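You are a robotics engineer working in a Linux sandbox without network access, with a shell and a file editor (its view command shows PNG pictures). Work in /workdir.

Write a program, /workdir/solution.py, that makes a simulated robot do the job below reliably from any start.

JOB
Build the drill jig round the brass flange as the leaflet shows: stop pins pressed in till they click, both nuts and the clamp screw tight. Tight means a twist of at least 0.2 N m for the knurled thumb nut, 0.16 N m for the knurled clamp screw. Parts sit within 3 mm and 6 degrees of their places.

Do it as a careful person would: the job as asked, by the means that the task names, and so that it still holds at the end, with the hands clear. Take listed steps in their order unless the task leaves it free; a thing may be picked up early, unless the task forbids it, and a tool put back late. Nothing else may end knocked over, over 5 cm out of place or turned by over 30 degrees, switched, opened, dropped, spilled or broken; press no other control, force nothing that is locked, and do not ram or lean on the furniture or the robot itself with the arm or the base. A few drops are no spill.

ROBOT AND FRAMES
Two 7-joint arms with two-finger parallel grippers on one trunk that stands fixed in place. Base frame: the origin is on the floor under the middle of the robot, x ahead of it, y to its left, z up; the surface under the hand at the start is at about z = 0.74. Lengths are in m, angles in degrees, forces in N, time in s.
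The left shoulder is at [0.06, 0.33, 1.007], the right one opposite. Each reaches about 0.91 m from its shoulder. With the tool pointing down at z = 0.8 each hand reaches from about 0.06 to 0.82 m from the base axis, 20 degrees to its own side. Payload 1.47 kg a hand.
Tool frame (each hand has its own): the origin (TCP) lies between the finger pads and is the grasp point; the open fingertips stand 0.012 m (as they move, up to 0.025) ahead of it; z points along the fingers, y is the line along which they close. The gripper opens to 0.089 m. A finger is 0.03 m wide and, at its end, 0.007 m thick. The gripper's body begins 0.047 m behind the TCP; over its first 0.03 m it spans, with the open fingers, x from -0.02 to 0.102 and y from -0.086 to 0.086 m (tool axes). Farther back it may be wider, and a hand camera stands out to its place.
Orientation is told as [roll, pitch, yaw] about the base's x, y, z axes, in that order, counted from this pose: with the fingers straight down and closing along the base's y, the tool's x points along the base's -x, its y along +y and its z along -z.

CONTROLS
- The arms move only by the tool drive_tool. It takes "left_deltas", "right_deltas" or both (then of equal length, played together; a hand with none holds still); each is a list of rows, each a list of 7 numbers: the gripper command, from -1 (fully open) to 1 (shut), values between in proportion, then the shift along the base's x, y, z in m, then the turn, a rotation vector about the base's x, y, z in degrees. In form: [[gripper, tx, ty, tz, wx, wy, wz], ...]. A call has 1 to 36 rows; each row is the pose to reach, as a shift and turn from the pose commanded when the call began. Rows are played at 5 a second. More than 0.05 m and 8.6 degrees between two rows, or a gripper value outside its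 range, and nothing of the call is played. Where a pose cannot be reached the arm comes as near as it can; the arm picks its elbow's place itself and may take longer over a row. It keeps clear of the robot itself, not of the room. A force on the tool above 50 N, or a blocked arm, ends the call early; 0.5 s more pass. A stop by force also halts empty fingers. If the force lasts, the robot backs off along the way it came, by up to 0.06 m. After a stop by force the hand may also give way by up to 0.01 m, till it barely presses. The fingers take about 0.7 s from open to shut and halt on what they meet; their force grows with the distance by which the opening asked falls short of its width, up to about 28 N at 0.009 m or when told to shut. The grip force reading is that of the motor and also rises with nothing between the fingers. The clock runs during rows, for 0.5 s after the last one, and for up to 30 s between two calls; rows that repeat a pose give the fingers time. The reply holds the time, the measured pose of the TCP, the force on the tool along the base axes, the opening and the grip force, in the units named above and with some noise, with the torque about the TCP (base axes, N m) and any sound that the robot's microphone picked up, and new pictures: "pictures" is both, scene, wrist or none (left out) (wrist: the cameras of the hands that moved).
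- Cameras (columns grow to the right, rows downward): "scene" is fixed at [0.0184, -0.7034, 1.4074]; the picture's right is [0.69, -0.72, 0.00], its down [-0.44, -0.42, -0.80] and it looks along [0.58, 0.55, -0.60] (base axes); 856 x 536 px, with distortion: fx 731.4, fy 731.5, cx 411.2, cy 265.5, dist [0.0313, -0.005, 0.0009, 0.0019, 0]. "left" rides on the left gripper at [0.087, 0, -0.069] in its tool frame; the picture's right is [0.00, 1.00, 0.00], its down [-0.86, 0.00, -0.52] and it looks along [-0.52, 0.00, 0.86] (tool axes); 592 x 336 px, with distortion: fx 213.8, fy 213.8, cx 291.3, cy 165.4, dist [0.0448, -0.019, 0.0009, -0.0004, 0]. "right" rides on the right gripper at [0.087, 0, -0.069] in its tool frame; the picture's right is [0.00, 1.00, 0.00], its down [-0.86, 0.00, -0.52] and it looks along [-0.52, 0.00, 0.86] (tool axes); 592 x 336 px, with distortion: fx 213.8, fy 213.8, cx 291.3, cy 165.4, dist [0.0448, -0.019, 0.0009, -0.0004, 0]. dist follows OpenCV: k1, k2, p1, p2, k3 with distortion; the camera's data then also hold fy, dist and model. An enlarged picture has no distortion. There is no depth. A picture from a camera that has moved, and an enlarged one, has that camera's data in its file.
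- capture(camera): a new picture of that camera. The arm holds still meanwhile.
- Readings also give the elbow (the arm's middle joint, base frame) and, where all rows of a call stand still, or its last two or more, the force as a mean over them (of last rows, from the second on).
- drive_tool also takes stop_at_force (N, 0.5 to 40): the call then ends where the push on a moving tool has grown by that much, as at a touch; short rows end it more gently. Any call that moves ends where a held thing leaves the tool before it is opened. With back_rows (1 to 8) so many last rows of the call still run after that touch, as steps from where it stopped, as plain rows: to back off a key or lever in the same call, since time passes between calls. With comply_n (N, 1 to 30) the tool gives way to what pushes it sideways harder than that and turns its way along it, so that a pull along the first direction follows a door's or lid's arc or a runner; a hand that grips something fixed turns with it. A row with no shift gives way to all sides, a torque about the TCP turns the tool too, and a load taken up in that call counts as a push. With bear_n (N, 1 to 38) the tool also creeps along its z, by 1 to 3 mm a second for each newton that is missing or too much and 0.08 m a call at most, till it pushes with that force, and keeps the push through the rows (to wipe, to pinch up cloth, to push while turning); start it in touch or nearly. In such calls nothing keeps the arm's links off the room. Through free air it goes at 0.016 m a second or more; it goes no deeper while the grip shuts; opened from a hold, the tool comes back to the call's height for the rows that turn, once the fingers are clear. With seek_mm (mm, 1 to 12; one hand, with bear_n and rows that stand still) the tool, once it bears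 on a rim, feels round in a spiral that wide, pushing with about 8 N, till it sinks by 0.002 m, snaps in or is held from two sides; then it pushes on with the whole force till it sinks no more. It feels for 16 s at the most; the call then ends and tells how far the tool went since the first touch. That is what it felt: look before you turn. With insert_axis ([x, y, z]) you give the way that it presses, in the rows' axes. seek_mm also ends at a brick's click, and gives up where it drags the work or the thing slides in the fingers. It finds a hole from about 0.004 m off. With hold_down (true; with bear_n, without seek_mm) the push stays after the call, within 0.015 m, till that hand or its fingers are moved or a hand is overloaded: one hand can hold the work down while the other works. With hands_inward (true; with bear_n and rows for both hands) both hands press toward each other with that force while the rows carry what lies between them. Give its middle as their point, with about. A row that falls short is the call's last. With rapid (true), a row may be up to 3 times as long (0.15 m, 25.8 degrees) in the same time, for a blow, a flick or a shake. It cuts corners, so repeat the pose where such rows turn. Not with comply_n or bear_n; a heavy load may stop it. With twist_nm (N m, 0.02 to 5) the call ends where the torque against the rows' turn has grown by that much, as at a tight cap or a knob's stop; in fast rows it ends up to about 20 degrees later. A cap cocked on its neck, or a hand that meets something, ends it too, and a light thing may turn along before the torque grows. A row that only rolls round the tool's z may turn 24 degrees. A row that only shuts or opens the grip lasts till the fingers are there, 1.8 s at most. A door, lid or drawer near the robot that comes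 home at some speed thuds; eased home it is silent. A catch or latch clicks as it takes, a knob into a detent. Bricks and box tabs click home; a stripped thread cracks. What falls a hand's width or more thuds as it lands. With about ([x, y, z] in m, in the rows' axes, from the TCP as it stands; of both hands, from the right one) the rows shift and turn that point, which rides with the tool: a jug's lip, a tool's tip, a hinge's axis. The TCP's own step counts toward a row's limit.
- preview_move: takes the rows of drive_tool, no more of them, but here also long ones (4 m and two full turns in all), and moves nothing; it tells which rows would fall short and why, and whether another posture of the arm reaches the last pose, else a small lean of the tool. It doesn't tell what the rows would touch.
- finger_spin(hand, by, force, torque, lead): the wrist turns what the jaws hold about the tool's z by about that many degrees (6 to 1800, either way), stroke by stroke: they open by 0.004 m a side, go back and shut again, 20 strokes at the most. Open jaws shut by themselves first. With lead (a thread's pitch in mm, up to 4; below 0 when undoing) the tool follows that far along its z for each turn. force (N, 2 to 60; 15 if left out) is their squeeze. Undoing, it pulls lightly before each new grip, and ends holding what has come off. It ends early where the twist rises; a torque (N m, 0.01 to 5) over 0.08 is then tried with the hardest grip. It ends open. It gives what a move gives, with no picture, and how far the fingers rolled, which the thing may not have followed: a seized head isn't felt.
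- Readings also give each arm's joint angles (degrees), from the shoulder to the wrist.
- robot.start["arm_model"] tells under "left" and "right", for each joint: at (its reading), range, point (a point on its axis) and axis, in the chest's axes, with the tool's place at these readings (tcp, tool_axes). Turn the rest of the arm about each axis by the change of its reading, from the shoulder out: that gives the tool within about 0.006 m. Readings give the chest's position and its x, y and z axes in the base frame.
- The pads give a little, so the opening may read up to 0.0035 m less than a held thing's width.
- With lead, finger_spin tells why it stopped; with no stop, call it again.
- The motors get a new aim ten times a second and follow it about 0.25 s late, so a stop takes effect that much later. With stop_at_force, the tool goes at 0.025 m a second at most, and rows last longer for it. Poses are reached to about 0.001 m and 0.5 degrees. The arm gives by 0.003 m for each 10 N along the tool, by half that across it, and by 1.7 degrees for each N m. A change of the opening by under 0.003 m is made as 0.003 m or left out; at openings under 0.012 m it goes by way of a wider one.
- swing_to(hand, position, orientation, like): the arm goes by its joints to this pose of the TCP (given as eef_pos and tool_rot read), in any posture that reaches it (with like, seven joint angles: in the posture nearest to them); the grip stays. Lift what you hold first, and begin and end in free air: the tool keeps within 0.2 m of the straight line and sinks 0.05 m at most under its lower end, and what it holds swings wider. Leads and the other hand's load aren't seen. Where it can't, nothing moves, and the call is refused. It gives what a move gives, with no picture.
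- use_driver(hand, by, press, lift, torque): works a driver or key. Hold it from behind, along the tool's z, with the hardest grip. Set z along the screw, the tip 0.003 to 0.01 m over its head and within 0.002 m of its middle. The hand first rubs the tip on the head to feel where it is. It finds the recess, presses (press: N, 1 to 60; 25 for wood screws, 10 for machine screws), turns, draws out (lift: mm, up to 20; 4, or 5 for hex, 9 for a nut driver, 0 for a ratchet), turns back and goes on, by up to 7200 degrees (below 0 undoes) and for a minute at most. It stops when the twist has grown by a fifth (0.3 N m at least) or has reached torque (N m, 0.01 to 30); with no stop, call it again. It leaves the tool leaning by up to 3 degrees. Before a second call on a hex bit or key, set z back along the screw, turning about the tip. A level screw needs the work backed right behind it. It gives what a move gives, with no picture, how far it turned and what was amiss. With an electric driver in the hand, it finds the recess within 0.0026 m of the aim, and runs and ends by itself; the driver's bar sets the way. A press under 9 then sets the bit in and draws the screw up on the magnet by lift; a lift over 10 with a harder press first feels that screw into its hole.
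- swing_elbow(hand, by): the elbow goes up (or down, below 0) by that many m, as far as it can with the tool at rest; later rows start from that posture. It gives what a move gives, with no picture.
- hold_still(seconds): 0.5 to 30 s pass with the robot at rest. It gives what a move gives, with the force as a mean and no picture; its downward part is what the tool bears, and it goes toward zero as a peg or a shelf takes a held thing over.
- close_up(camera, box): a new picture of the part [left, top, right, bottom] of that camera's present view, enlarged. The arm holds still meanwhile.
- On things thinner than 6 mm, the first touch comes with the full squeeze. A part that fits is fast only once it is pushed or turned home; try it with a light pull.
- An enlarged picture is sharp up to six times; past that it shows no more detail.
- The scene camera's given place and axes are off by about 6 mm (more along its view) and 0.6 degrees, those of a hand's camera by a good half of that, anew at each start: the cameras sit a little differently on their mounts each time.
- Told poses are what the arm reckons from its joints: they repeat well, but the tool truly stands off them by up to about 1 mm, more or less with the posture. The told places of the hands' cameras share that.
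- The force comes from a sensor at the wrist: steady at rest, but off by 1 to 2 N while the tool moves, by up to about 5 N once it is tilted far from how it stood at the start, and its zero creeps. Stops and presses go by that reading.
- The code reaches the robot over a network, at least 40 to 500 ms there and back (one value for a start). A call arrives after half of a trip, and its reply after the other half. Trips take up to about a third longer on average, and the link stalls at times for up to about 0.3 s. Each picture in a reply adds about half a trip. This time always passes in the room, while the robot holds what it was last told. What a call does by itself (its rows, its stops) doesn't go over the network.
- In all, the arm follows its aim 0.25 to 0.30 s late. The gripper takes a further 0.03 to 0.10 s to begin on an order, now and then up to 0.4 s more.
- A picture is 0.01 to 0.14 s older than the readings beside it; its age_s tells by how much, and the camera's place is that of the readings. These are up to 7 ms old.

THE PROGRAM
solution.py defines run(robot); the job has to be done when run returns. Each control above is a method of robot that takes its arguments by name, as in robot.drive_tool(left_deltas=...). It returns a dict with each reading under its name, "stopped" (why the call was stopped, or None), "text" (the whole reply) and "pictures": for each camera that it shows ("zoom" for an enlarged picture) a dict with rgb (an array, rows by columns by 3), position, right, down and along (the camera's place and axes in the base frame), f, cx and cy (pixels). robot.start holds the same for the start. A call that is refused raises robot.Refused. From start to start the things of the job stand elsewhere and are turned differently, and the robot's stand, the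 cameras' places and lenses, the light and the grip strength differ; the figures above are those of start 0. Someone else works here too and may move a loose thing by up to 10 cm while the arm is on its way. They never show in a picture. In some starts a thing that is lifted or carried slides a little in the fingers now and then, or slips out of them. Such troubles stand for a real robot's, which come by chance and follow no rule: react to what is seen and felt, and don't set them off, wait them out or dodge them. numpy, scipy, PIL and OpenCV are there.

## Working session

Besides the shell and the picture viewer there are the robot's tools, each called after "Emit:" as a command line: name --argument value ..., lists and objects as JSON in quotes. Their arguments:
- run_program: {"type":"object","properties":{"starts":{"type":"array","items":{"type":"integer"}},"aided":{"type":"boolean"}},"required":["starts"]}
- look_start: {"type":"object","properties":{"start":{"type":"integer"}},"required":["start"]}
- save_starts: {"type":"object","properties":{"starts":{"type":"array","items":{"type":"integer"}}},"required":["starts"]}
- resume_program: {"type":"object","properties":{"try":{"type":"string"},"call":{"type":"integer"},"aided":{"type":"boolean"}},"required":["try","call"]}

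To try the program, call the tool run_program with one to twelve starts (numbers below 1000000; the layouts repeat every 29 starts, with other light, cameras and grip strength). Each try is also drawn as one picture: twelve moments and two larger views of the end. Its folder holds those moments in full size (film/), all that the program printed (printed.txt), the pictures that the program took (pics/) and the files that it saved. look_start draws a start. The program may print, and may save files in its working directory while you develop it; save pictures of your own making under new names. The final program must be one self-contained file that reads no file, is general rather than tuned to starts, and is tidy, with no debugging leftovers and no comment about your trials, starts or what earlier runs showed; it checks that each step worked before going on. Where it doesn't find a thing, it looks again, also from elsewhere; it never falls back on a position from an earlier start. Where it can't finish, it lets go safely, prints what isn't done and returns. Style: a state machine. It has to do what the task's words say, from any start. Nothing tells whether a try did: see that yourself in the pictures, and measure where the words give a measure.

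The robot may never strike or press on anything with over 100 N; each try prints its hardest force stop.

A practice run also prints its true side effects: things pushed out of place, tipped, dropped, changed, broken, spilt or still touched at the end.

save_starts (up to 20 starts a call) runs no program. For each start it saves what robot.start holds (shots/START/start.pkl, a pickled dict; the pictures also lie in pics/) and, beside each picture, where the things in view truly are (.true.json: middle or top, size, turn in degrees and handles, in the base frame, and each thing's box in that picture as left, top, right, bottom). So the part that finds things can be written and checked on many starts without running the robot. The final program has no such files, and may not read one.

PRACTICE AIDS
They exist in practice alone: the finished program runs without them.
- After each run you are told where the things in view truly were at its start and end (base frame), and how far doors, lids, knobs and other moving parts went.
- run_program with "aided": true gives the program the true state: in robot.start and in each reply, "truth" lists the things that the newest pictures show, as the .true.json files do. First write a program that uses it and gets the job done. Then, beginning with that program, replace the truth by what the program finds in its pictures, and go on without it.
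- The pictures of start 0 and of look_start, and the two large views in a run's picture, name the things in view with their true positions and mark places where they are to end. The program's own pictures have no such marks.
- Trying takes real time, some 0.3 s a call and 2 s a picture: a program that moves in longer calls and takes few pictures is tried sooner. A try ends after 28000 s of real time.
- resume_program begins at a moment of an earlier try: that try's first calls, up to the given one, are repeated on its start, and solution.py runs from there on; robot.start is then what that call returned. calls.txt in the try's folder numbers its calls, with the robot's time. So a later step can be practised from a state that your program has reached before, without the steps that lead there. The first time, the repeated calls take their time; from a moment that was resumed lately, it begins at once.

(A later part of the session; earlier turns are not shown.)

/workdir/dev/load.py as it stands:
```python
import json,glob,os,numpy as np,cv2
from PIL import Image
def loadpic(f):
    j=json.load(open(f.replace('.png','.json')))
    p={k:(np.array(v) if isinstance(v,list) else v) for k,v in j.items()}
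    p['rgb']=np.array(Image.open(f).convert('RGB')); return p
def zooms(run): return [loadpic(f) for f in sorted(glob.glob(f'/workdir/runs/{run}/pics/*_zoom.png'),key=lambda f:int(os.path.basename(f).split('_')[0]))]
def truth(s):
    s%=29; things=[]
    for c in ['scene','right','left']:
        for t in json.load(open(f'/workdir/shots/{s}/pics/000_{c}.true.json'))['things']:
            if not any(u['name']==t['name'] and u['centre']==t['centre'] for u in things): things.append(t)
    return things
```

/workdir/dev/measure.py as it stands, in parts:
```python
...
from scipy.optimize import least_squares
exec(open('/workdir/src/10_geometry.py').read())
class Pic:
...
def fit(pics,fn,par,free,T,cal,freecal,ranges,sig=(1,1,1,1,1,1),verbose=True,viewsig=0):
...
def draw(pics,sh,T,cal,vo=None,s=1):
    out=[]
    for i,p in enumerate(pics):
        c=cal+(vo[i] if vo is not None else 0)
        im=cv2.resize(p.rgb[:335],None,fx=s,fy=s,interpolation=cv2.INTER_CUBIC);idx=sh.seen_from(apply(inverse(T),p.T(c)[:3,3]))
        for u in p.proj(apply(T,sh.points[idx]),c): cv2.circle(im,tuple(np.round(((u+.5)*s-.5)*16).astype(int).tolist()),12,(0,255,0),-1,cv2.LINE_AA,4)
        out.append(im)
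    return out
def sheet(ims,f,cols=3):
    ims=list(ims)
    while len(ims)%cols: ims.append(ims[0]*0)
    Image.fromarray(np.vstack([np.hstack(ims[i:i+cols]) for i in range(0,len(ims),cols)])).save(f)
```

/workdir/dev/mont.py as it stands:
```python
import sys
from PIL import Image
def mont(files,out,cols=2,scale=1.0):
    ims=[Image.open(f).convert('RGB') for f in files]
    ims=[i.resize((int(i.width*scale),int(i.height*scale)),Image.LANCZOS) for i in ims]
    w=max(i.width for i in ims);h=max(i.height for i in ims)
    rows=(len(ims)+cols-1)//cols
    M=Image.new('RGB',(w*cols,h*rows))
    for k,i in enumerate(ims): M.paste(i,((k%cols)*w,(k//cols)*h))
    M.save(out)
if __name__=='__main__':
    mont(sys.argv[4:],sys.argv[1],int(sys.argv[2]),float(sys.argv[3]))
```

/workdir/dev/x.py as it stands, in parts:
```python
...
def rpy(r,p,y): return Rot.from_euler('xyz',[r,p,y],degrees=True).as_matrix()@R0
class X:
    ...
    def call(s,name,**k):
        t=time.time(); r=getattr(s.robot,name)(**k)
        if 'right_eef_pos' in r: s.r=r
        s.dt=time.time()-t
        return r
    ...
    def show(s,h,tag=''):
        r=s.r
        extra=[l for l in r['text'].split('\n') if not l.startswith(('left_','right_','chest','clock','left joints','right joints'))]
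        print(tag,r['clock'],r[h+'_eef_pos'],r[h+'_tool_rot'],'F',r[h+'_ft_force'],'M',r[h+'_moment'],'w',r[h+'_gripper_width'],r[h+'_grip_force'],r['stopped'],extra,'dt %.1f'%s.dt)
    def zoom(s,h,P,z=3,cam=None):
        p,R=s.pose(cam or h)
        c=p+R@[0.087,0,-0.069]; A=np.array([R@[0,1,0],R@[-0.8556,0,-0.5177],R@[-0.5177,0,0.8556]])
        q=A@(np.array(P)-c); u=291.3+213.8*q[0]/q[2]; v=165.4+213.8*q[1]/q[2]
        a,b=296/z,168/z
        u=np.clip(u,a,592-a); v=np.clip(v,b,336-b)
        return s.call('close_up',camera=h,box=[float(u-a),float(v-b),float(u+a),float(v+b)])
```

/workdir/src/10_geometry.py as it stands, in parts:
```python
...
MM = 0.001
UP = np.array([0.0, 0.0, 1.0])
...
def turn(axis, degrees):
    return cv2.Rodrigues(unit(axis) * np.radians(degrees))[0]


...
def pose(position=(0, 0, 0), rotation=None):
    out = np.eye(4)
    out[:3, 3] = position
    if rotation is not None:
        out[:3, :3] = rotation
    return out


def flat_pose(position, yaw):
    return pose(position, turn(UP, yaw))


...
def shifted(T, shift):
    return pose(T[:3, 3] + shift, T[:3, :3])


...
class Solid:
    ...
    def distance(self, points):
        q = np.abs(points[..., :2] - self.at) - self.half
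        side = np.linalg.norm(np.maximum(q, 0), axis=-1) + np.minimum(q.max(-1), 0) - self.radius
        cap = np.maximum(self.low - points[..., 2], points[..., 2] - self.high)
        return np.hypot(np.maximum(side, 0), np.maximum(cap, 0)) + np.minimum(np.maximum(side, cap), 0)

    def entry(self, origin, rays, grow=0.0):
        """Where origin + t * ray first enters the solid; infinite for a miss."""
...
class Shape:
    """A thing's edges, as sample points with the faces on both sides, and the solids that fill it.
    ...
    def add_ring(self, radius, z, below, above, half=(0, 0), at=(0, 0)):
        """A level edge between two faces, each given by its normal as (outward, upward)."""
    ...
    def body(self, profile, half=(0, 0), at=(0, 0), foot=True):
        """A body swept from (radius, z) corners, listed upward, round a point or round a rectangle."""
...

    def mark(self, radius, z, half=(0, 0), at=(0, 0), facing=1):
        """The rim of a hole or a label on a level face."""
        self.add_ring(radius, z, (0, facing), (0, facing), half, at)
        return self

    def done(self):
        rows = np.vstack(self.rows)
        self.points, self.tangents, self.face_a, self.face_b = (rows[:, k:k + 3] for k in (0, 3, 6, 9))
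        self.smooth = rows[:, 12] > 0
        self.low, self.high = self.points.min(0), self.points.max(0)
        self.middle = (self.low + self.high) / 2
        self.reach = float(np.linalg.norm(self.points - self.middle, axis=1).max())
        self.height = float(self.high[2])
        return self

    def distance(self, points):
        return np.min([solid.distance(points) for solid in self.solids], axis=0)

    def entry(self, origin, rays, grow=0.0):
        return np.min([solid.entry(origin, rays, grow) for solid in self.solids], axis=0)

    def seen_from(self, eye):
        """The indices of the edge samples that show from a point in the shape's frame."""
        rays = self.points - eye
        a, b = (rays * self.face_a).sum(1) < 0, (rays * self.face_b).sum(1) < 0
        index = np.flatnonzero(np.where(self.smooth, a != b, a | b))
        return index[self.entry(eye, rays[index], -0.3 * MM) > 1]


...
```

View /workdir/tmp/b.png

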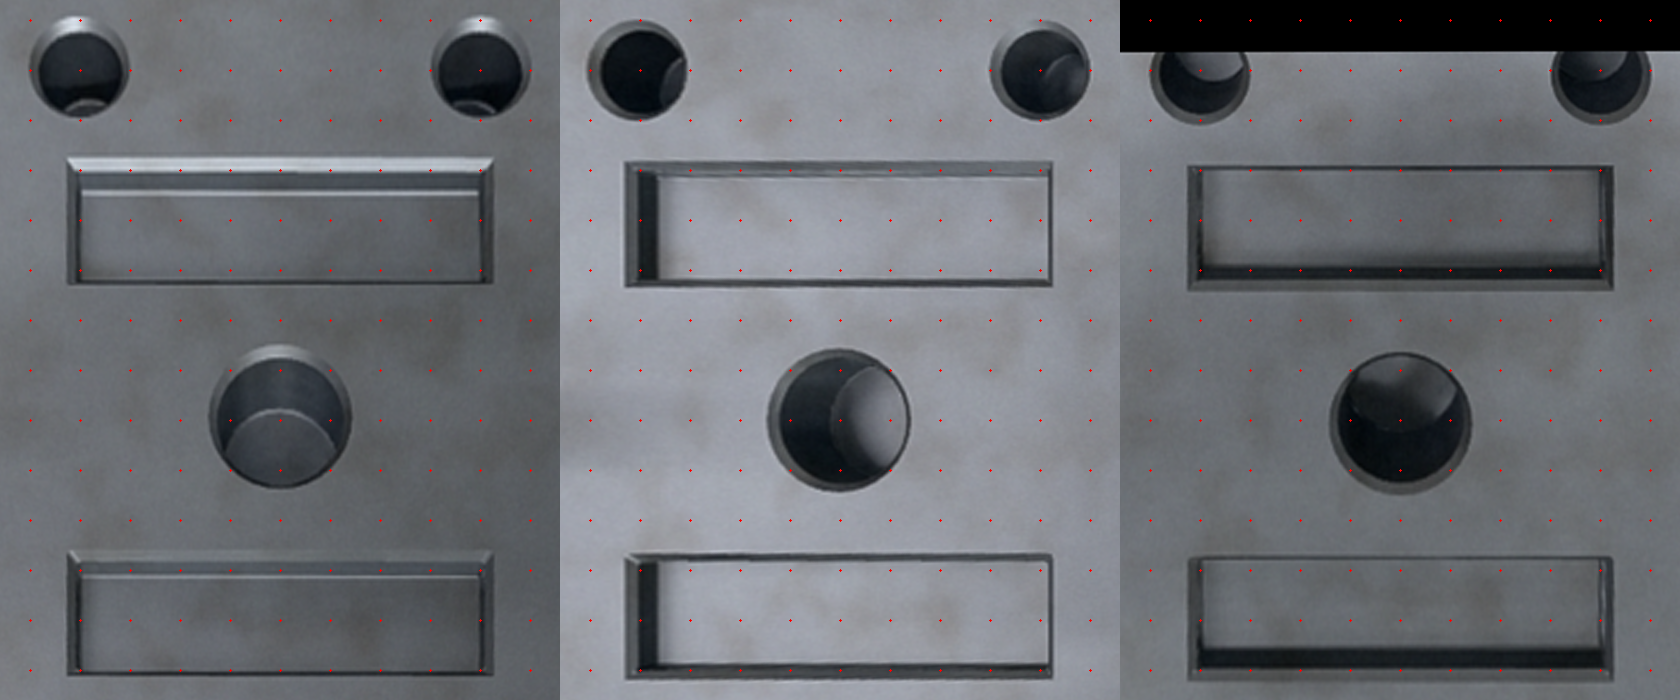

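View /workdir/tmp/a.png

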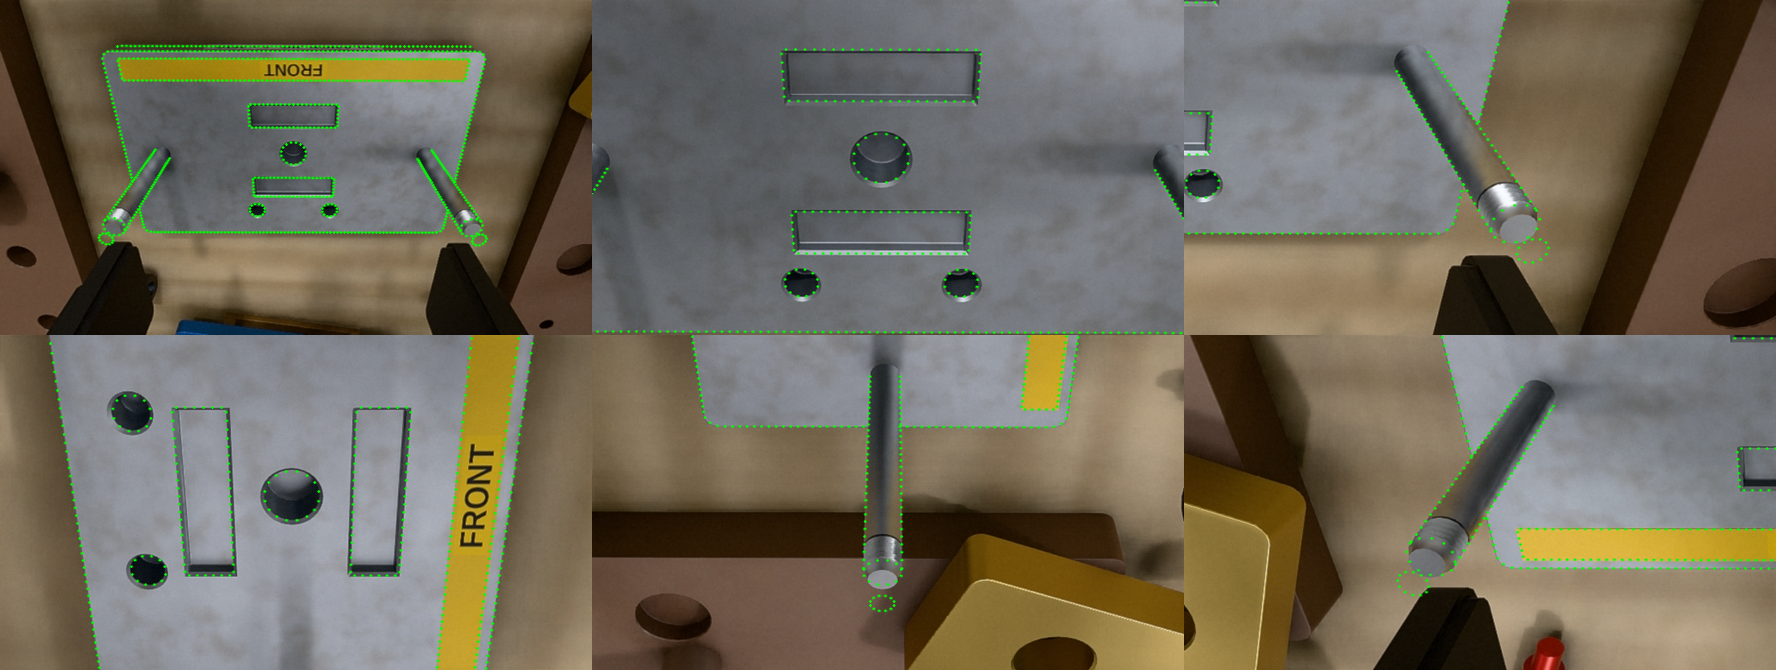

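```bash
cd /workdir; python3 - <<'E'
p='src/10_geometry.py';s=open(p).read()
s=s.replace('''    def mark(self, radius, z, half=(0, 0), at=(0, 0), facing=1):
        """The rim of a hole or a label on a level face."""
        self.add_ring(radius, z, (0, facing), (0, facing), half, at)
        return self
''','''    def mark(self, radius, z, half=(0, 0), at=(0, 0), facing=1):
        """The rim of a hole or a label on a level face."""
        self.add_ring(radius, z, (0, facing), (0, facing), half, at)
        return self

    def hole(self, radius, chamfer, z, half=(0, 0), at=(0, 0)):
        """Both rims of a chamfered hole in a top face."""
        self.add_ring(radius, z - chamfer, (-1, 0), (-0.75, 0.66), half, at)
        return self.mark(radius + chamfer, z, half, at)
''')
s=s.replace('''        self.height = float(self.high[2])
''','''        self.height = float(self.high[2])
        self.sunk = np.maximum(-self.distance(self.points), 0)
''')
s=s.replace('''        return index[self.entry(eye, rays[index], -0.3 * MM) > 1]''','''        allowance = 2.5 * self.sunk[index] / np.linalg.norm(rays[index], axis=1)
        return index[self.entry(eye, rays[index], -0.3 * MM) + allowance > 1]''')
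open(p,'w').write(s)
E
cat > dev/m_base.py <<'E'
from measure import *
Z=[Pic(p) for p in zooms('008_start0')[:12]+zooms('006_start0')[:5]]
def base(p):
    s=Shape(2.0371).body([(p['cr'],p['z0']),(p['cr'],p['H']-p['c']),(p['cr']-p['c'],p['H'])],(p['a']-p['cr'],p['b']-p['cr']))
    s.mark(0,p['H']+p['lz'],(p['sa'],p['sb']),(0,p['sy'])).hole(p['hr'],p['ch'],p['H'])
    for k in(-1,1):
        s.hole(0,p['ch'],p['H'],(p['la'],p['lb']),(0,k*p['ly'])).hole(p['pr'],p['ch'],p['H'],at=(k*p['px'],p['py']))
        s.body([(p['r'],p['H']),(p['r'],p['tz'])],at=(k*p['x'],0),foot=False).mark(p['tr'],p['top'],at=(k*p['x'],0))
    return s.done()
par=dict(cr=5,H=16,z0=0,c=0.4,ch=0.8,a=85,b=50,lz=0.2,sa=78,sb=4.9,sy=-42,hr=6.3,la=20.5,lb=5.5,ly=20,pr=4.2,px=20,py=35,r=4,tz=73,x=66,tr=2.5,top=80)
T=flat_pose([0.545,-0.233,0.735],-90.25);cal=np.load('/workdir/tmp/cal0.npy');cal[6:]=0
par,T,cal,vo=fit(Z,base,par,['top','tz','z0'],T,cal,range(6),[5,4,3],sig=(1,1,.001,1,1,1))
fr=[k for k in par if k not in('a','H')]
par,T,cal,vo=fit(Z,base,par,fr,T,cal,range(6),[3,2,2,2],sig=(1,1,.001,1,1,1),viewsig=0.0003);print(cal)
par,T,cal,vo=fit(Z,base,par,fr,T,cal,range(8),[2,2],sig=(1,1,.001,1,1,1),viewsig=0.0003);print(cal);print((vo[:,:3]*1000).round(2).T)
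np.save('/workdir/tmp/cal1.npy',cal)
ims=draw(Z,base(par),T,cal,vo);sheet([ims[i] for i in(6,2,5)],'/workdir/tmp/a.png')
E
cd dev; python3 m_base.py 2>&1 | cut -c1-500
```

```text
{'top': 78.67, 'tz': 70.84, 'z0': 0.96} mid [ 0.5449 -0.2331  0.7748] axis [-0.002  0.001  1.   ] yaw -90.15 med 0.4
{'cr': 4.39, 'z0': 1.03, 'c': 0.02, 'ch': 0.81, 'b': 50.05, 'lz': 0.3, 'sa': 78.09, 'sb': 4.84, 'sy': -42.08, 'hr': 6.33, 'la': 20.54, 'lb': 5.48, 'ly': 19.59, 'pr': 4.16, 'px': 20.08, 'py': 34.93, 'r': 3.98, 'tz': 71.14, 'x': 66.14, 'tr': 2.98, 'top': 78.59} mid [ 0.545  -0.2331  0.7746] axis [-0.  0.  1.] yaw -90.17 med 0.18
[ 1.46425533e-03  7.70454243e-06 -1.64472966e-03  5.73837070e-03
 -4.87383199e-03  5.77314754e-04  0.00000000e+00  0.00000000e+00
  0.00000000e+00]
{'cr': 4.38, 'z0': 1.03, 'c': 0.01, 'ch': 0.81, 'b': 50.05, 'lz': 0.31, 'sa': 78.09, 'sb': 4.83, 'sy': -42.08, 'hr': 6.33, 'la': 20.53, 'lb': 5.48, 'ly': 19.59, 'pr': 4.16, 'px': 20.08, 'py': 34.93, 'r': 3.97, 'tz': 71.12, 'x': 66.17, 'tr': 2.99, 'top': 78.6} mid [ 0.5449 -0.2331  0.7746] axis [-0.  0.  1.] yaw -90.2 med 0.17
[ 1.50473765e-03 -7.39005697e-06 -1.72257260e-03  3.87639106e-03
 -5.20640276e-03  9.16694508e-04 -6.91971577e-02  9.37139951e-01
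  0.00000000e+00]
[[-0.01  0.03 -0.04  0.16  0.11  0.05 -0.07 -0.16 -0.09  0.02 -0.01  0.05
  -0.11  0.02 -0.22  0.25  0.03]
 [ 0.07 -0.42 -0.27  0.34 -0.05 -0.11  0.12 -0.22 -0.11  0.13 -0.32 -0.03
   0.24  0.39  0.    0.16  0.01]
 [ 0.19  0.25  0.07 -0.13 -0.23 -0.6   0.01  0.03 -0.08  0.01 -0.   -0.34
   0.08 -0.1   0.41 -0.08  0.45]]
```

View /workdir/tmp/a.png

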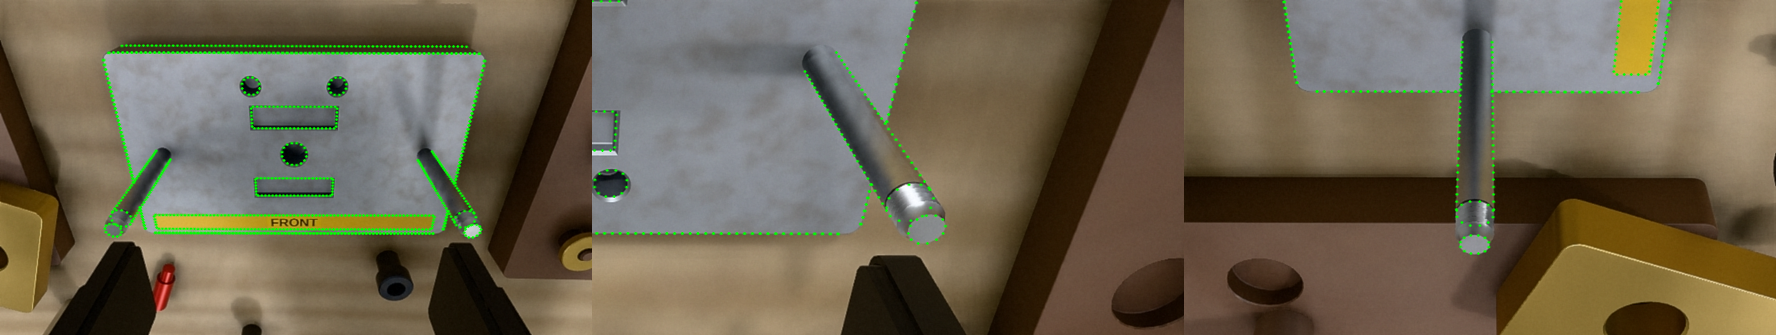

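```bash
cd /workdir/dev; cat > /tmp/zc.py <<'E'
import sys; sys.path.insert(0,'/workdir/dev')
from measure import *
Z=[Pic(p) for p in zooms('008_start0')[:12]]
for a,b in[(0,1),(0,2),(3,4),(3,5),(6,7),(6,8),(9,10),(9,11)]:
    A,B=Z[a],Z[b];s=A.f/B.f
    gb=cv2.GaussianBlur(cv2.cvtColor(B.rgb,cv2.COLOR_RGB2GRAY).astype(np.float32),(0,0),2.5);ga=cv2.GaussianBlur(cv2.cvtColor(A.rgb,cv2.COLOR_RGB2GRAY).astype(np.float32),(0,0),2.5*s)
    gb-=cv2.GaussianBlur(gb,(0,0),12);ga-=cv2.GaussianBlur(ga,(0,0),12*s)
    M=np.array([[s,0,A.c[0]-s*B.c[0]],[0,s,A.c[1]-s*B.c[1]]],np.float32);M0=M.copy()
    _,M=cv2.findTransformECC(gb,ga,M,cv2.MOTION_AFFINE,(3,100,1e-6),None,1)
    d=(M-M0)@np.array([296,168,1]);print(a,b,round(s,3),d.round(2),(np.diag(M)/s).round(4),((B.told[:3,3]-A.told[:3,3])*1000).round(1),A.rgb.shape,B.rgb.shape)
E
python3 /tmp/zc.py
cat > m_parts.py <<'E'
from measure import *
Z=[Pic(p) for p in zooms('008_start0')[12:]]
cal=np.load('/workdir/tmp/cal1.npy');S=1.0371
def lying(p,yaw,tilt=90): 
    return pose(p,turn(UP,yaw)@turn([0,1,0],tilt))
def centred(T,h): return pose(T[:3,3]-T[:3,2]*h*MM/2,T[:3,:3])
ims=[]
def go(name,pics,fn,par,fixed,T,sig=(1,1,1,1,1,1),r0=(30,30,20,14)):
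    print(name);T=shifted(T,[0,0,-0.005]);P=[Z[i] for i in pics]
    _,T,_,_=fit(P,fn,par,[],T,cal,[],r0,sig=np.array(sig)*[1,1,1,.2,.2,.2],verbose=False)
    par,T,_,vo=fit(P,fn,par,[k for k in par if k not in fixed],T,cal,[],[10,8,6,4,3,3],sig=sig,viewsig=0.0002)
    ims.extend(draw(P,fn(par),T,cal,vo)[-1:])
up=(1,1,1,.01,.01,1)
go('pin',[0,1],lambda p:Shape(S).body([(p['r']-p['c'],0),(p['r'],p['c']),(p['r'],p['h']),(p['R'],p['h']),(p['R'],p['H']-p['C']),(p['R']-p['C'],p['H'])]).done(),dict(r=4,c=1,h=10,R=6,H=38,C=1.5),[],centred(lying([0.44,-0.145,0.746],158),38))
go('pillar',[2,3],lambda p:Shape(S).body([(p['R'],0),(p['R'],p['H']-p['C']),(p['R']-p['C'],p['H'])]).mark(p['r'],p['H']).done(),dict(r=4.5,R=10,H=40,C=.5),[],flat_pose([0.413,-0.077,0.74],0),up)
bush=lambda p:Shape(S).body([(p['r']-p['c'],0),(p['r'],p['c']),(p['r'],p['h']),(p['R'],p['h']),(p['R'],p['H']-p['C']),(p['R']-p['C'],p['H'])]).mark(p['i'],p['H']).mark(p['i'],0,facing=-1).done()
go('bush',[4,5],bush,dict(r=7.5,c=1.2,h=18,R=10.5,H=28,C=1,i=5.2),[],flat_pose([0.39,-0.201,0.74],0),up)
go('bushl',[6,7],bush,dict(r=7.5,c=1.2,h=18,R=10.5,H=28,C=1,i=5.2),[],centred(lying([0.647,-0.341,0.749],90,80),28),r0=(40,40,30,20,14))
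go('washer',[10,11],lambda p:Shape(S).body([(p['R'],0),(p['R'],p['H']-p['C']),(p['R']-p['C'],p['H'])]).mark(p['r'],p['H']).done(),dict(r=4.5,R=12,H=4,C=.5),[],flat_pose([0.496,-0.388,0.772],0),up)
go('nut',[12,13],lambda p:Shape(S).body([(p['r'],0),(p['r'],p['h']),(p['R'],p['h']),(p['R'],p['H'])]).done(),dict(r=8,h=10,R=14,H=22),[],flat_pose([0.556,-0.389,0.758],0),up,r0=(50,50,30,20))
go('spigot',[14,15],lambda p:Shape(S).body([(p['r']-p['c'],0),(p['r'],p['c']),(p['r'],p['h']),(p['R'],p['h']),(p['R'],p['H']-p['C']),(p['R']-p['C'],p['H'])]).done(),dict(r=6,c=1,h=9,R=12,H=30,C=2),[],centred(lying([0.735,-0.128,0.752],-90),30))
go('bar',[16,17],lambda p:Shape(S).body([(p['c'],0),(p['c'],p['H'])],(p['a']-p['c'],p['b']-p['c'])).done(),dict(a=20,b=5,H=16,c=.3),['c'],flat_pose([0.656,-0.119,0.74],-62),up)
go('flange',[18,19],lambda p:Shape(S).body([(p['r'],0),(p['r'],p['H']-p['c']),(p['r']-p['c'],p['H'])],(p['a']-p['r'],p['b']-p['r'])).hole(p['h'],p['ch'],p['H']).done(),dict(a=40,b=28,H=16,c=.5,r=6,h=12.3,ch=.8),[],flat_pose([0.493,-0.065,0.758],-23),up,r0=(14,10))
def plate(p):
    s=Shape(S).body([(p['r'],0),(p['r'],p['H'])],(p['a']-p['r'],p['b']-p['r'])).hole(p['m'],p['ch'],p['H'])
    for k in(-1,1):
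        s.hole(p['s'],p['ch'],p['H'],at=(k*p['sx'],0))
        for j in(-1,1): s.hole(p['h'],p['ch'],p['H'],at=(k*p['hx'],j*p['hy']))
    return s.done()
go('plate',[20,21],plate,dict(a=80,b=28,H=10,r=5,m=4,ch=.8,s=4.5,sx=66,h=7.8,hx=26,hy=14),[],flat_pose([0.712,-0.237,0.756],-100),up,r0=(8,6))
go('pad',[22],lambda p:Shape(S).body([(p['R'],p['h']),(p['R'],p['H']-p['C']),(p['R']-p['C'],p['H'])]).done(),dict(R=15.5,H=14,h=4,C=1),['R','H'],flat_pose([0.523,0.065,0.74],0),up)
go('screw',[8,9],lambda p:Shape(S).body([(2.8,0),(4,1.5),(4,p['a']),(p['r'],p['a']),(p['r'],p['h']),(p['R'],p['h']),(p['R'],p['H'])]).done(),dict(a=11,r=7,h=23,R=14,H=35),[],centred(lying([0.680,-0.497,0.754],-45),35),r0=(60,60,60,40,30,20))
sheet([cv2.resize(i,None,fx=.75,fy=.75,interpolation=cv2.INTER_AREA) for i in ims],'/workdir/tmp/a.png',4)
E
python3 m_parts.py
```

```text
0 1 0.453 [ 0.5  -0.23] [0.9996 0.9992] [-0.1  0.2 -0.1] (335, 592, 3) (335, 592, 3)
0 2 0.453 [ 0.26 -0.47] [1.0016 1.0068] [-0.2  0.2 -0.1] (335, 592, 3) (335, 592, 3)
3 4 0.452 [-0.29 -0.09] [1.0007 0.9994] [0.  0.  0.1] (335, 592, 3) (335, 592, 3)
3 5 0.449 [-0.2   0.31] [1.0044 0.9995] [0.  0.  0.1] (335, 592, 3) (335, 592, 3)
6 7 0.452 [-0.16 -0.06] [1.0004 1.0016] [ 0.  -0.1  0. ] (335, 592, 3) (335, 592, 3)
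6 8 0.452 [-0.27 -0.02] [1.0001 1.0039] [ 0.  -0.1  0. ] (335, 592, 3) (335, 592, 3)
9 10 0.453 [-0.15  0.05] [1.0007 0.9996] [ 0.  -0.1  0.1] (335, 592, 3) (335, 592, 3)
9 11 0.449 [-0.14  0.06] [1.0008 1.001 ] [ 0.  -0.1  0.1] (335, 592, 3) (335, 592, 3)
pin
{'r': 3.86, 'c': 0.95, 'h': 9.95, 'R': 5.87, 'H': 38.15, 'C': 1.44} mid [ 0.4401 -0.1449  0.7391] axis [-0.928  0.372  0.001] yaw -112.9 med 0.15
pillar
{'r': 4.27, 'R': 10.01, 'H': 39.71, 'C': 0.41} mid [ 0.4129 -0.0771  0.7537] axis [-0.002  0.001  1.   ] yaw -7.83 med 0.15
bush
{'r': 7.42, 'c': 1.29, 'h': 17.93, 'R': 10.48, 'H': 27.97, 'C': 0.8, 'i': 5.52} mid [ 0.3901 -0.2013  0.7478] axis [-0.001 -0.001  1.   ] yaw 9.61 med 0.14
bushl
{'r': 7.34, 'c': 1.42, 'h': 17.99, 'R': 10.37, 'H': 28.05, 'C': 0.79, 'i': 6.24} mid [ 0.6472 -0.3406  0.7428] axis [0.028 0.986 0.166] yaw 52.0 med 0.25
washer
{'r': 4.39, 'R': 12.0, 'H': 3.7, 'C': 0.43} mid [ 0.4956 -0.3881  0.768 ] axis [-0.003 -0.004  1.   ] yaw -8.84 med 0.12
nut
{'r': 8.01, 'h': 9.66, 'R': 13.84, 'H': 19.72} mid [ 0.5525 -0.3899  0.767 ] axis [-0.002 -0.003  1.   ] yaw 31.34 med 0.1
spigot
{'r': 5.89, 'c': 0.89, 'h': 9.92, 'R': 11.97, 'H': 30.45, 'C': 2.61} mid [ 0.7361 -0.1272  0.7425] axis [ 0.003 -1.    -0.022] yaw 24.01 med 0.24
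bar
{'a': 19.97, 'b': 4.82, 'H': 15.8} mid [ 0.6569 -0.1186  0.7396] axis [0.001 0.001 1.   ] yaw -61.84 med 0.13
flange
{'a': 39.9, 'b': 27.95, 'H': 15.93, 'c': -0.0, 'r': 5.24, 'h': 12.59, 'ch': 0.96} mid [ 0.4931 -0.0651  0.7592] axis [ 0.    -0.001  1.   ] yaw -23.09 med 0.12
plate
{'a': 80.76, 'b': 28.11, 'H': 9.13, 'r': 5.53, 'm': 4.28, 'ch': 0.03, 's': 4.49, 'sx': 66.4, 'h': 7.83, 'hx': 26.36, 'hy': 13.15} mid [ 0.712  -0.237   0.7531] axis [-0.011  0.     1.   ] yaw -100.57 med 0.18
pad
{'h': 5.19, 'C': 0.69} mid [0.5195 0.0634 0.7476] axis [-0.002 -0.001  1.   ] yaw -0.92 med 0.12
screw
{'a': 11.1, 'r': 6.88, 'h': 24.29, 'R': 13.9, 'H': 34.48} mid [ 0.6874 -0.4995  0.7426] axis [ 0.485 -0.793  0.368] yaw 19.31 med 0.1
```

View /workdir/tmp/a.png

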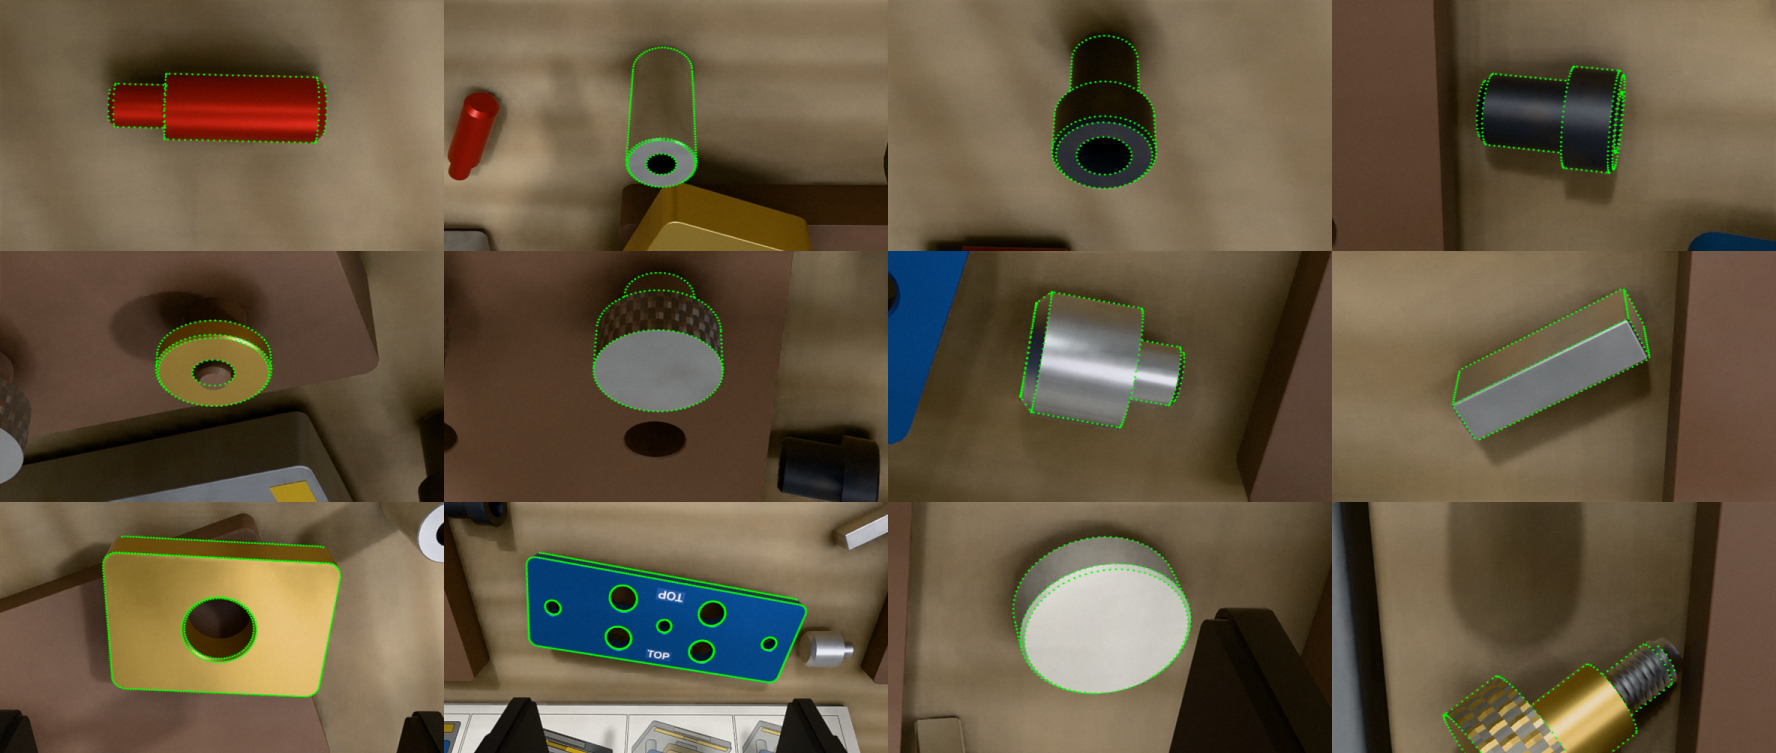

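```bash
cd /workdir
cat > /tmp/mnt.py <<'E'
import sys; sys.path.insert(0,'/workdir/dev')
from x import *
L=[]
for s in range(32):
    d=pickle.load(open(f'/workdir/shots/{s}/start.pkl','rb'))
    for h in('left','right'):
        p=d['pictures'][h];R=rpy(*d[h+'_tool_rot'])
        L.append(np.r_[R.T@(p['position']-d[h+'_eef_pos']),R.T@p['right'],R.T@p['along']])
L=np.array(L);print(L[::2].mean(0).round(5));print(L[1::2].mean(0).round(5));print(L.std(0).round(5))
E
python3 /tmp/mnt.py
cat > solution.py <<'E'
import sys; sys.path.insert(0,'/workdir/dev')
from x import *
def run(robot):
    sys.stdout=open('log.txt','w',buffering=1)
    x=X(robot)
    b=[t for t in robot.start['truth'] if t['name']=='jig base'][0]
    B=np.array([*b['centre'][:2],0.756])
    x.go('left',[0.3,0.3,1.1])
    x.go('right',[0.33,-0.15,0.84],hold=3)
    for w in(0.089,0.05,0.02):
        x.go('right',w=w,hold=4);x.show('right')
        for s in (-1,1): x.zoom('right',np.array([0.33,-0.15+s*(w/2+0.006),0.84-0.005]),4)
    x.go('right',[0.33,-0.15,0.92],w=0.089)
    for yaw,pitch,roll in [(0,0,0),(0,-30,0),(0,20,0),(90,0,0),(90,-30,0),(180,0,0),(180,-30,0),(270,0,0)]:
        R=rpy(0,0,yaw)@Rot.from_euler('y',pitch,degrees=True).as_matrix()
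        x.go('right',B+[0,0,0.02]-R[:,2]*0.10,R,hold=3); x.show('right')
        x.zoom('right',B+[0,0,0.01],1.8)
    for z in(3,6,1.3): x.zoom('right',B+[0,0,0.0],z)
    x.go('right',None,rpy(0,0,130));x.go('right',[0.4,-0.13,1.0],rpy(0,0,90))
    # side views of the right hand from the left camera
    Rl=np.array([[0,0,1],[0,-1,0],[1,0,0]],float)
    Rl=rpy(-90,0,0)@Rot.from_euler('z',-90,degrees=True).as_matrix()@Rot.from_euler('y',31,degrees=True).as_matrix()
    x.go('left',np.array([0.4,0.17,1.02])-Rl@[0.087,0,-0.069],Rl,hold=1);x.show('left')
    x.go('right',None,rpy(0,0,180));x.go('right',None,rpy(0,0,270),hold=2)
    for w in(0.08,0.024):
        x.go('right',w=w,hold=4);x.show('right');x.zoom('left',[0.4,-0.13,1.03],3)
    x.go('right',None,rpy(0,0,180),hold=2);x.show('right');x.zoom('left',[0.44,-0.13,1.05],2.2);x.call('capture',camera='left')
E
```

```text
[ 8.6350e-02 -7.5000e-04 -6.8720e-02  1.0000e-04  1.0000e+00 -1.6000e-04
 -5.1703e-01  1.8000e-04  8.5597e-01]
[ 8.6420e-02  5.7000e-04 -6.8900e-02 -7.0000e-05  1.0000e+00 -3.0000e-05
 -5.1702e-01  0.0000e+00  8.5598e-01]
[0.00019 0.00067 0.0002  0.0011  0.      0.0009  0.0008  0.00089 0.00048]
```

Emit:
run_program --starts '[0,10,11]' --aided true

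```text
start 0: the program ran to its end; ended at 65 s after 43 calls; force stops 0; side effects: none; picture: runs/009_start0/film.png
truly, at the start (base frame, m): jig base middle [0.545, -0.233, 0.78], turned -90.0 degrees; rest bar middle [0.579, 0.038, 0.748], turned -175.0 degrees; spacer pillar middle [0.611, -0.039, 0.778], turned -87.0 degrees; thick washer middle [0.496, -0.388, 0.774], turned -91.0 degrees; rest bar middle [0.656, -0.119, 0.748], turned -62.0 degrees; spacer pillar middle [0.413, -0.077, 0.76], turned 79.0 degrees; thick washer middle [0.494, -0.448, 0.774], turned -91.0 degrees; centre spigot middle [0.735, -0.128, 0.752], turned 180.0 degrees; brass flange middle [0.493, -0.065, 0.766], turned -23.0 degrees; clamp pad middle [0.523, 0.065, 0.747], turned -178.0 degrees; drill bush middle [0.647, -0.341, 0.749], turned 31.0 degrees; drill bush middle [0.39, -0.201, 0.754], turned 39.0 degrees; drill bush middle [0.64, -0.509, 0.754], turned -85.0 degrees; drill bush middle [0.461, -0.294, 0.754], turned 20.0 degrees; bush plate middle [0.712, -0.237, 0.761], turned -100.0 degrees; stop pin middle [0.44, -0.145, 0.746], turned -22.0 degrees
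truly, at the end (base frame, m): jig base middle [0.545, -0.233, 0.78], turned -90.0 degrees; thick washer middle [0.496, -0.388, 0.774], turned -91.0 degrees; rest bar middle [0.656, -0.119, 0.748], turned -62.0 degrees; spacer pillar middle [0.413, -0.077, 0.76], turned 79.0 degrees; thick washer middle [0.494, -0.448, 0.774], turned -91.0 degrees; centre spigot middle [0.735, -0.128, 0.752], turned 180.0 degrees; brass flange middle [0.493, -0.065, 0.766], turned -23.0 degrees; clamp pad middle [0.523, 0.065, 0.747], turned -178.0 degrees; drill bush middle [0.647, -0.341, 0.749], turned 31.0 degrees; drill bush middle [0.39, -0.201, 0.754], turned 39.0 degrees; drill bush middle [0.64, -0.509, 0.754], turned -85.0 degrees; drill bush middle [0.461, -0.294, 0.754], turned 20.0 degrees; bush plate middle [0.712, -0.237, 0.761], turned -100.0 degrees; stop pin middle [0.44, -0.145, 0.746], turned -22.0 degrees; knurled thumb nut middle [0.553, -0.389, 0.773], turned -91.0 degrees; knurled thumb nut middle [0.551, -0.449, 0.773], turned -91.0 degrees

start 10: the program ran to its end; ended at 64 s after 43 calls; force stops 0; side effects: none; picture: runs/009_start10/film.png
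truly, at the start (base frame, m): jig base middle [0.545, -0.183, 0.78], turned -90.0 degrees; rest bar middle [0.457, -0.103, 0.748], turned -64.0 degrees; spacer pillar middle [0.45, 0.083, 0.76], turned 98.0 degrees; thick washer middle [0.505, -0.351, 0.774], turned -87.0 degrees; rest bar middle [0.773, -0.168, 0.748], turned -88.0 degrees; spacer pillar middle [0.743, 0.136, 0.76], turned 176.0 degrees; thick washer middle [0.508, -0.411, 0.774], turned -87.0 degrees; centre spigot middle [0.42, 0.022, 0.755], turned -117.0 degrees; brass flange middle [0.627, -0.011, 0.766], turned 121.0 degrees; clamp pad middle [0.58, 0.127, 0.747], turned 91.0 degrees; drill bush middle [0.414, -0.115, 0.754], turned -73.0 degrees; drill bush middle [0.624, -0.187, 0.754], turned 180.0 degrees; drill bush middle [0.425, -0.296, 0.754], turned 43.0 degrees; drill bush middle [0.458, -0.178, 0.754], turned -118.0 degrees; bush plate middle [0.706, -0.169, 0.761], turned -93.0 degrees; stop pin middle [0.819, 0.083, 0.746], turned -157.0 degrees
truly, at the end (base frame, m): jig base middle [0.545, -0.183, 0.78], turned -90.0 degrees; rest bar middle [0.457, -0.103, 0.748], turned -64.0 degrees; spacer pillar middle [0.45, 0.083, 0.76], turned 98.0 degrees; thick washer middle [0.505, -0.351, 0.774], turned -87.0 degrees; rest bar middle [0.773, -0.168, 0.748], turned -88.0 degrees; spacer pillar middle [0.743, 0.136, 0.76], turned 176.0 degrees; thick washer middle [0.508, -0.411, 0.774], turned -87.0 degrees; centre spigot middle [0.42, 0.022, 0.755], turned -117.0 degrees; brass flange middle [0.627, -0.011, 0.766], turned 121.0 degrees; clamp pad middle [0.58, 0.127, 0.747], turned 91.0 degrees; drill bush middle [0.414, -0.115, 0.754], turned -73.0 degrees; drill bush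 middle [0.624, -0.187, 0.754], turned 180.0 degrees; drill bush middle [0.425, -0.296, 0.754], turned 43.0 degrees; drill bush middle [0.458, -0.178, 0.754], turned -118.0 degrees; bush plate middle [0.706, -0.169, 0.761], turned -93.0 degrees; stop pin middle [0.819, 0.083, 0.746], turned -157.0 degrees

start 11: the program ran to its end; ended at 69 s after 43 calls; force stops 0; side effects: none; picture: runs/009_start11/film.png
truly, at the start (base frame, m): jig base middle [0.545, -0.233, 0.78], turned -90.0 degrees; rest bar middle [0.678, 0.006, 0.766], turned -161.0 degrees; spacer pillar middle [0.698, -0.107, 0.76], turned -48.0 degrees; thick washer middle [0.479, -0.41, 0.774], turned -91.0 degrees; rest bar middle [0.688, 0.085, 0.748], turned 24.0 degrees; spacer pillar middle [0.64, -0.249, 0.76], turned 161.0 degrees; thick washer middle [0.478, -0.47, 0.774], turned -91.0 degrees; centre spigot middle [0.437, -0.065, 0.755], turned 54.0 degrees; brass flange middle [0.534, -0.045, 0.766], turned 151.0 degrees; clamp pad middle [0.529, 0.054, 0.747], turned -15.0 degrees; drill bush middle [0.382, -0.32, 0.754], turned -164.0 degrees; drill bush middle [0.641, -0.178, 0.754], turned 101.0 degrees; drill bush middle [0.415, -0.427, 0.754], turned 140.0 degrees; drill bush middle [0.759, -0.302, 0.754], turned 39.0 degrees; bush plate middle [0.699, -0.247, 0.761], turned -91.0 degrees; stop pin middle [0.616, -0.105, 0.746], turned -178.0 degrees
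truly, at the end (base frame, m): jig base middle [0.545, -0.233, 0.78], turned -90.0 degrees; rest bar middle [0.678, 0.006, 0.766], turned -161.0 degrees; thick washer middle [0.479, -0.41, 0.774], turned -91.0 degrees; rest bar middle [0.688, 0.085, 0.748], turned 24.0 degrees; thick washer middle [0.478, -0.47, 0.774], turned -91.0 degrees; centre spigot middle [0.437, -0.065, 0.755], turned 54.0 degrees; brass flange middle [0.534, -0.045, 0.766], turned 151.0 degrees; clamp pad middle [0.529, 0.054, 0.747], turned -15.0 degrees; drill bush middle [0.382, -0.32, 0.754], turned -164.0 degrees; drill bush middle [0.415, -0.427, 0.754], turned 140.0 degrees; drill bush middle [0.759, -0.302, 0.754], turned 39.0 degrees; bush plate middle [0.699, -0.247, 0.761], turned -91.0 degrees; stop pin middle [0.435, -0.222, 0.746], turned 144.0 degrees; knurled thumb nut middle [0.536, -0.412, 0.773], turned -91.0 degrees; knurled thumb nut middle [0.535, -0.472, 0.773], turned -91.0 degrees; knurled clamp screw middle [0.604, -0.336, 0.758], turned -88.0 degrees
```

```bash
cd /workdir; grep -v "None \[\]" runs/009_start*/log.txt | cut -c1-300; F=($(ls runs/009_start0/pics/*zoom.png)); python3 dev/mont.py tmp/a.png 3 1 ${F[@]:0:2} ${F[4]} ${F[@]:17:3}; tail -4 runs/009_start0/log.txt
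```

```text
 50.2 [0.3997, 0.0656, 0.9811] [179.8, 59.1, -89.9] F [-0.1, 0.0, 0.4] M [0.03, -0.01, -0.02] w 0.0889 0.0 None [] dt 5.8
 58.8 [0.3991, -0.1301, 0.9993] [-0.1, 0.1, -89.8] F [0.0, 0.3, 0.4] M [-0.04, -0.02, 0.01] w 0.0796 0.1 None [] dt 1.9
 61.1 [0.3991, -0.1301, 0.9993] [-0.1, 0.1, -89.8] F [-0.2, 0.3, 0.3] M [-0.03, -0.04, 0.01] w 0.0238 0.1 None [] dt 1.7
 64.8 [0.3992, -0.1301, 0.9992] [0.2, -0.2, -179.9] F [-0.1, 0.1, 0.2] M [-0.01, -0.01, 0.02] w 0.0238 0.1 None [] dt 3.1
```

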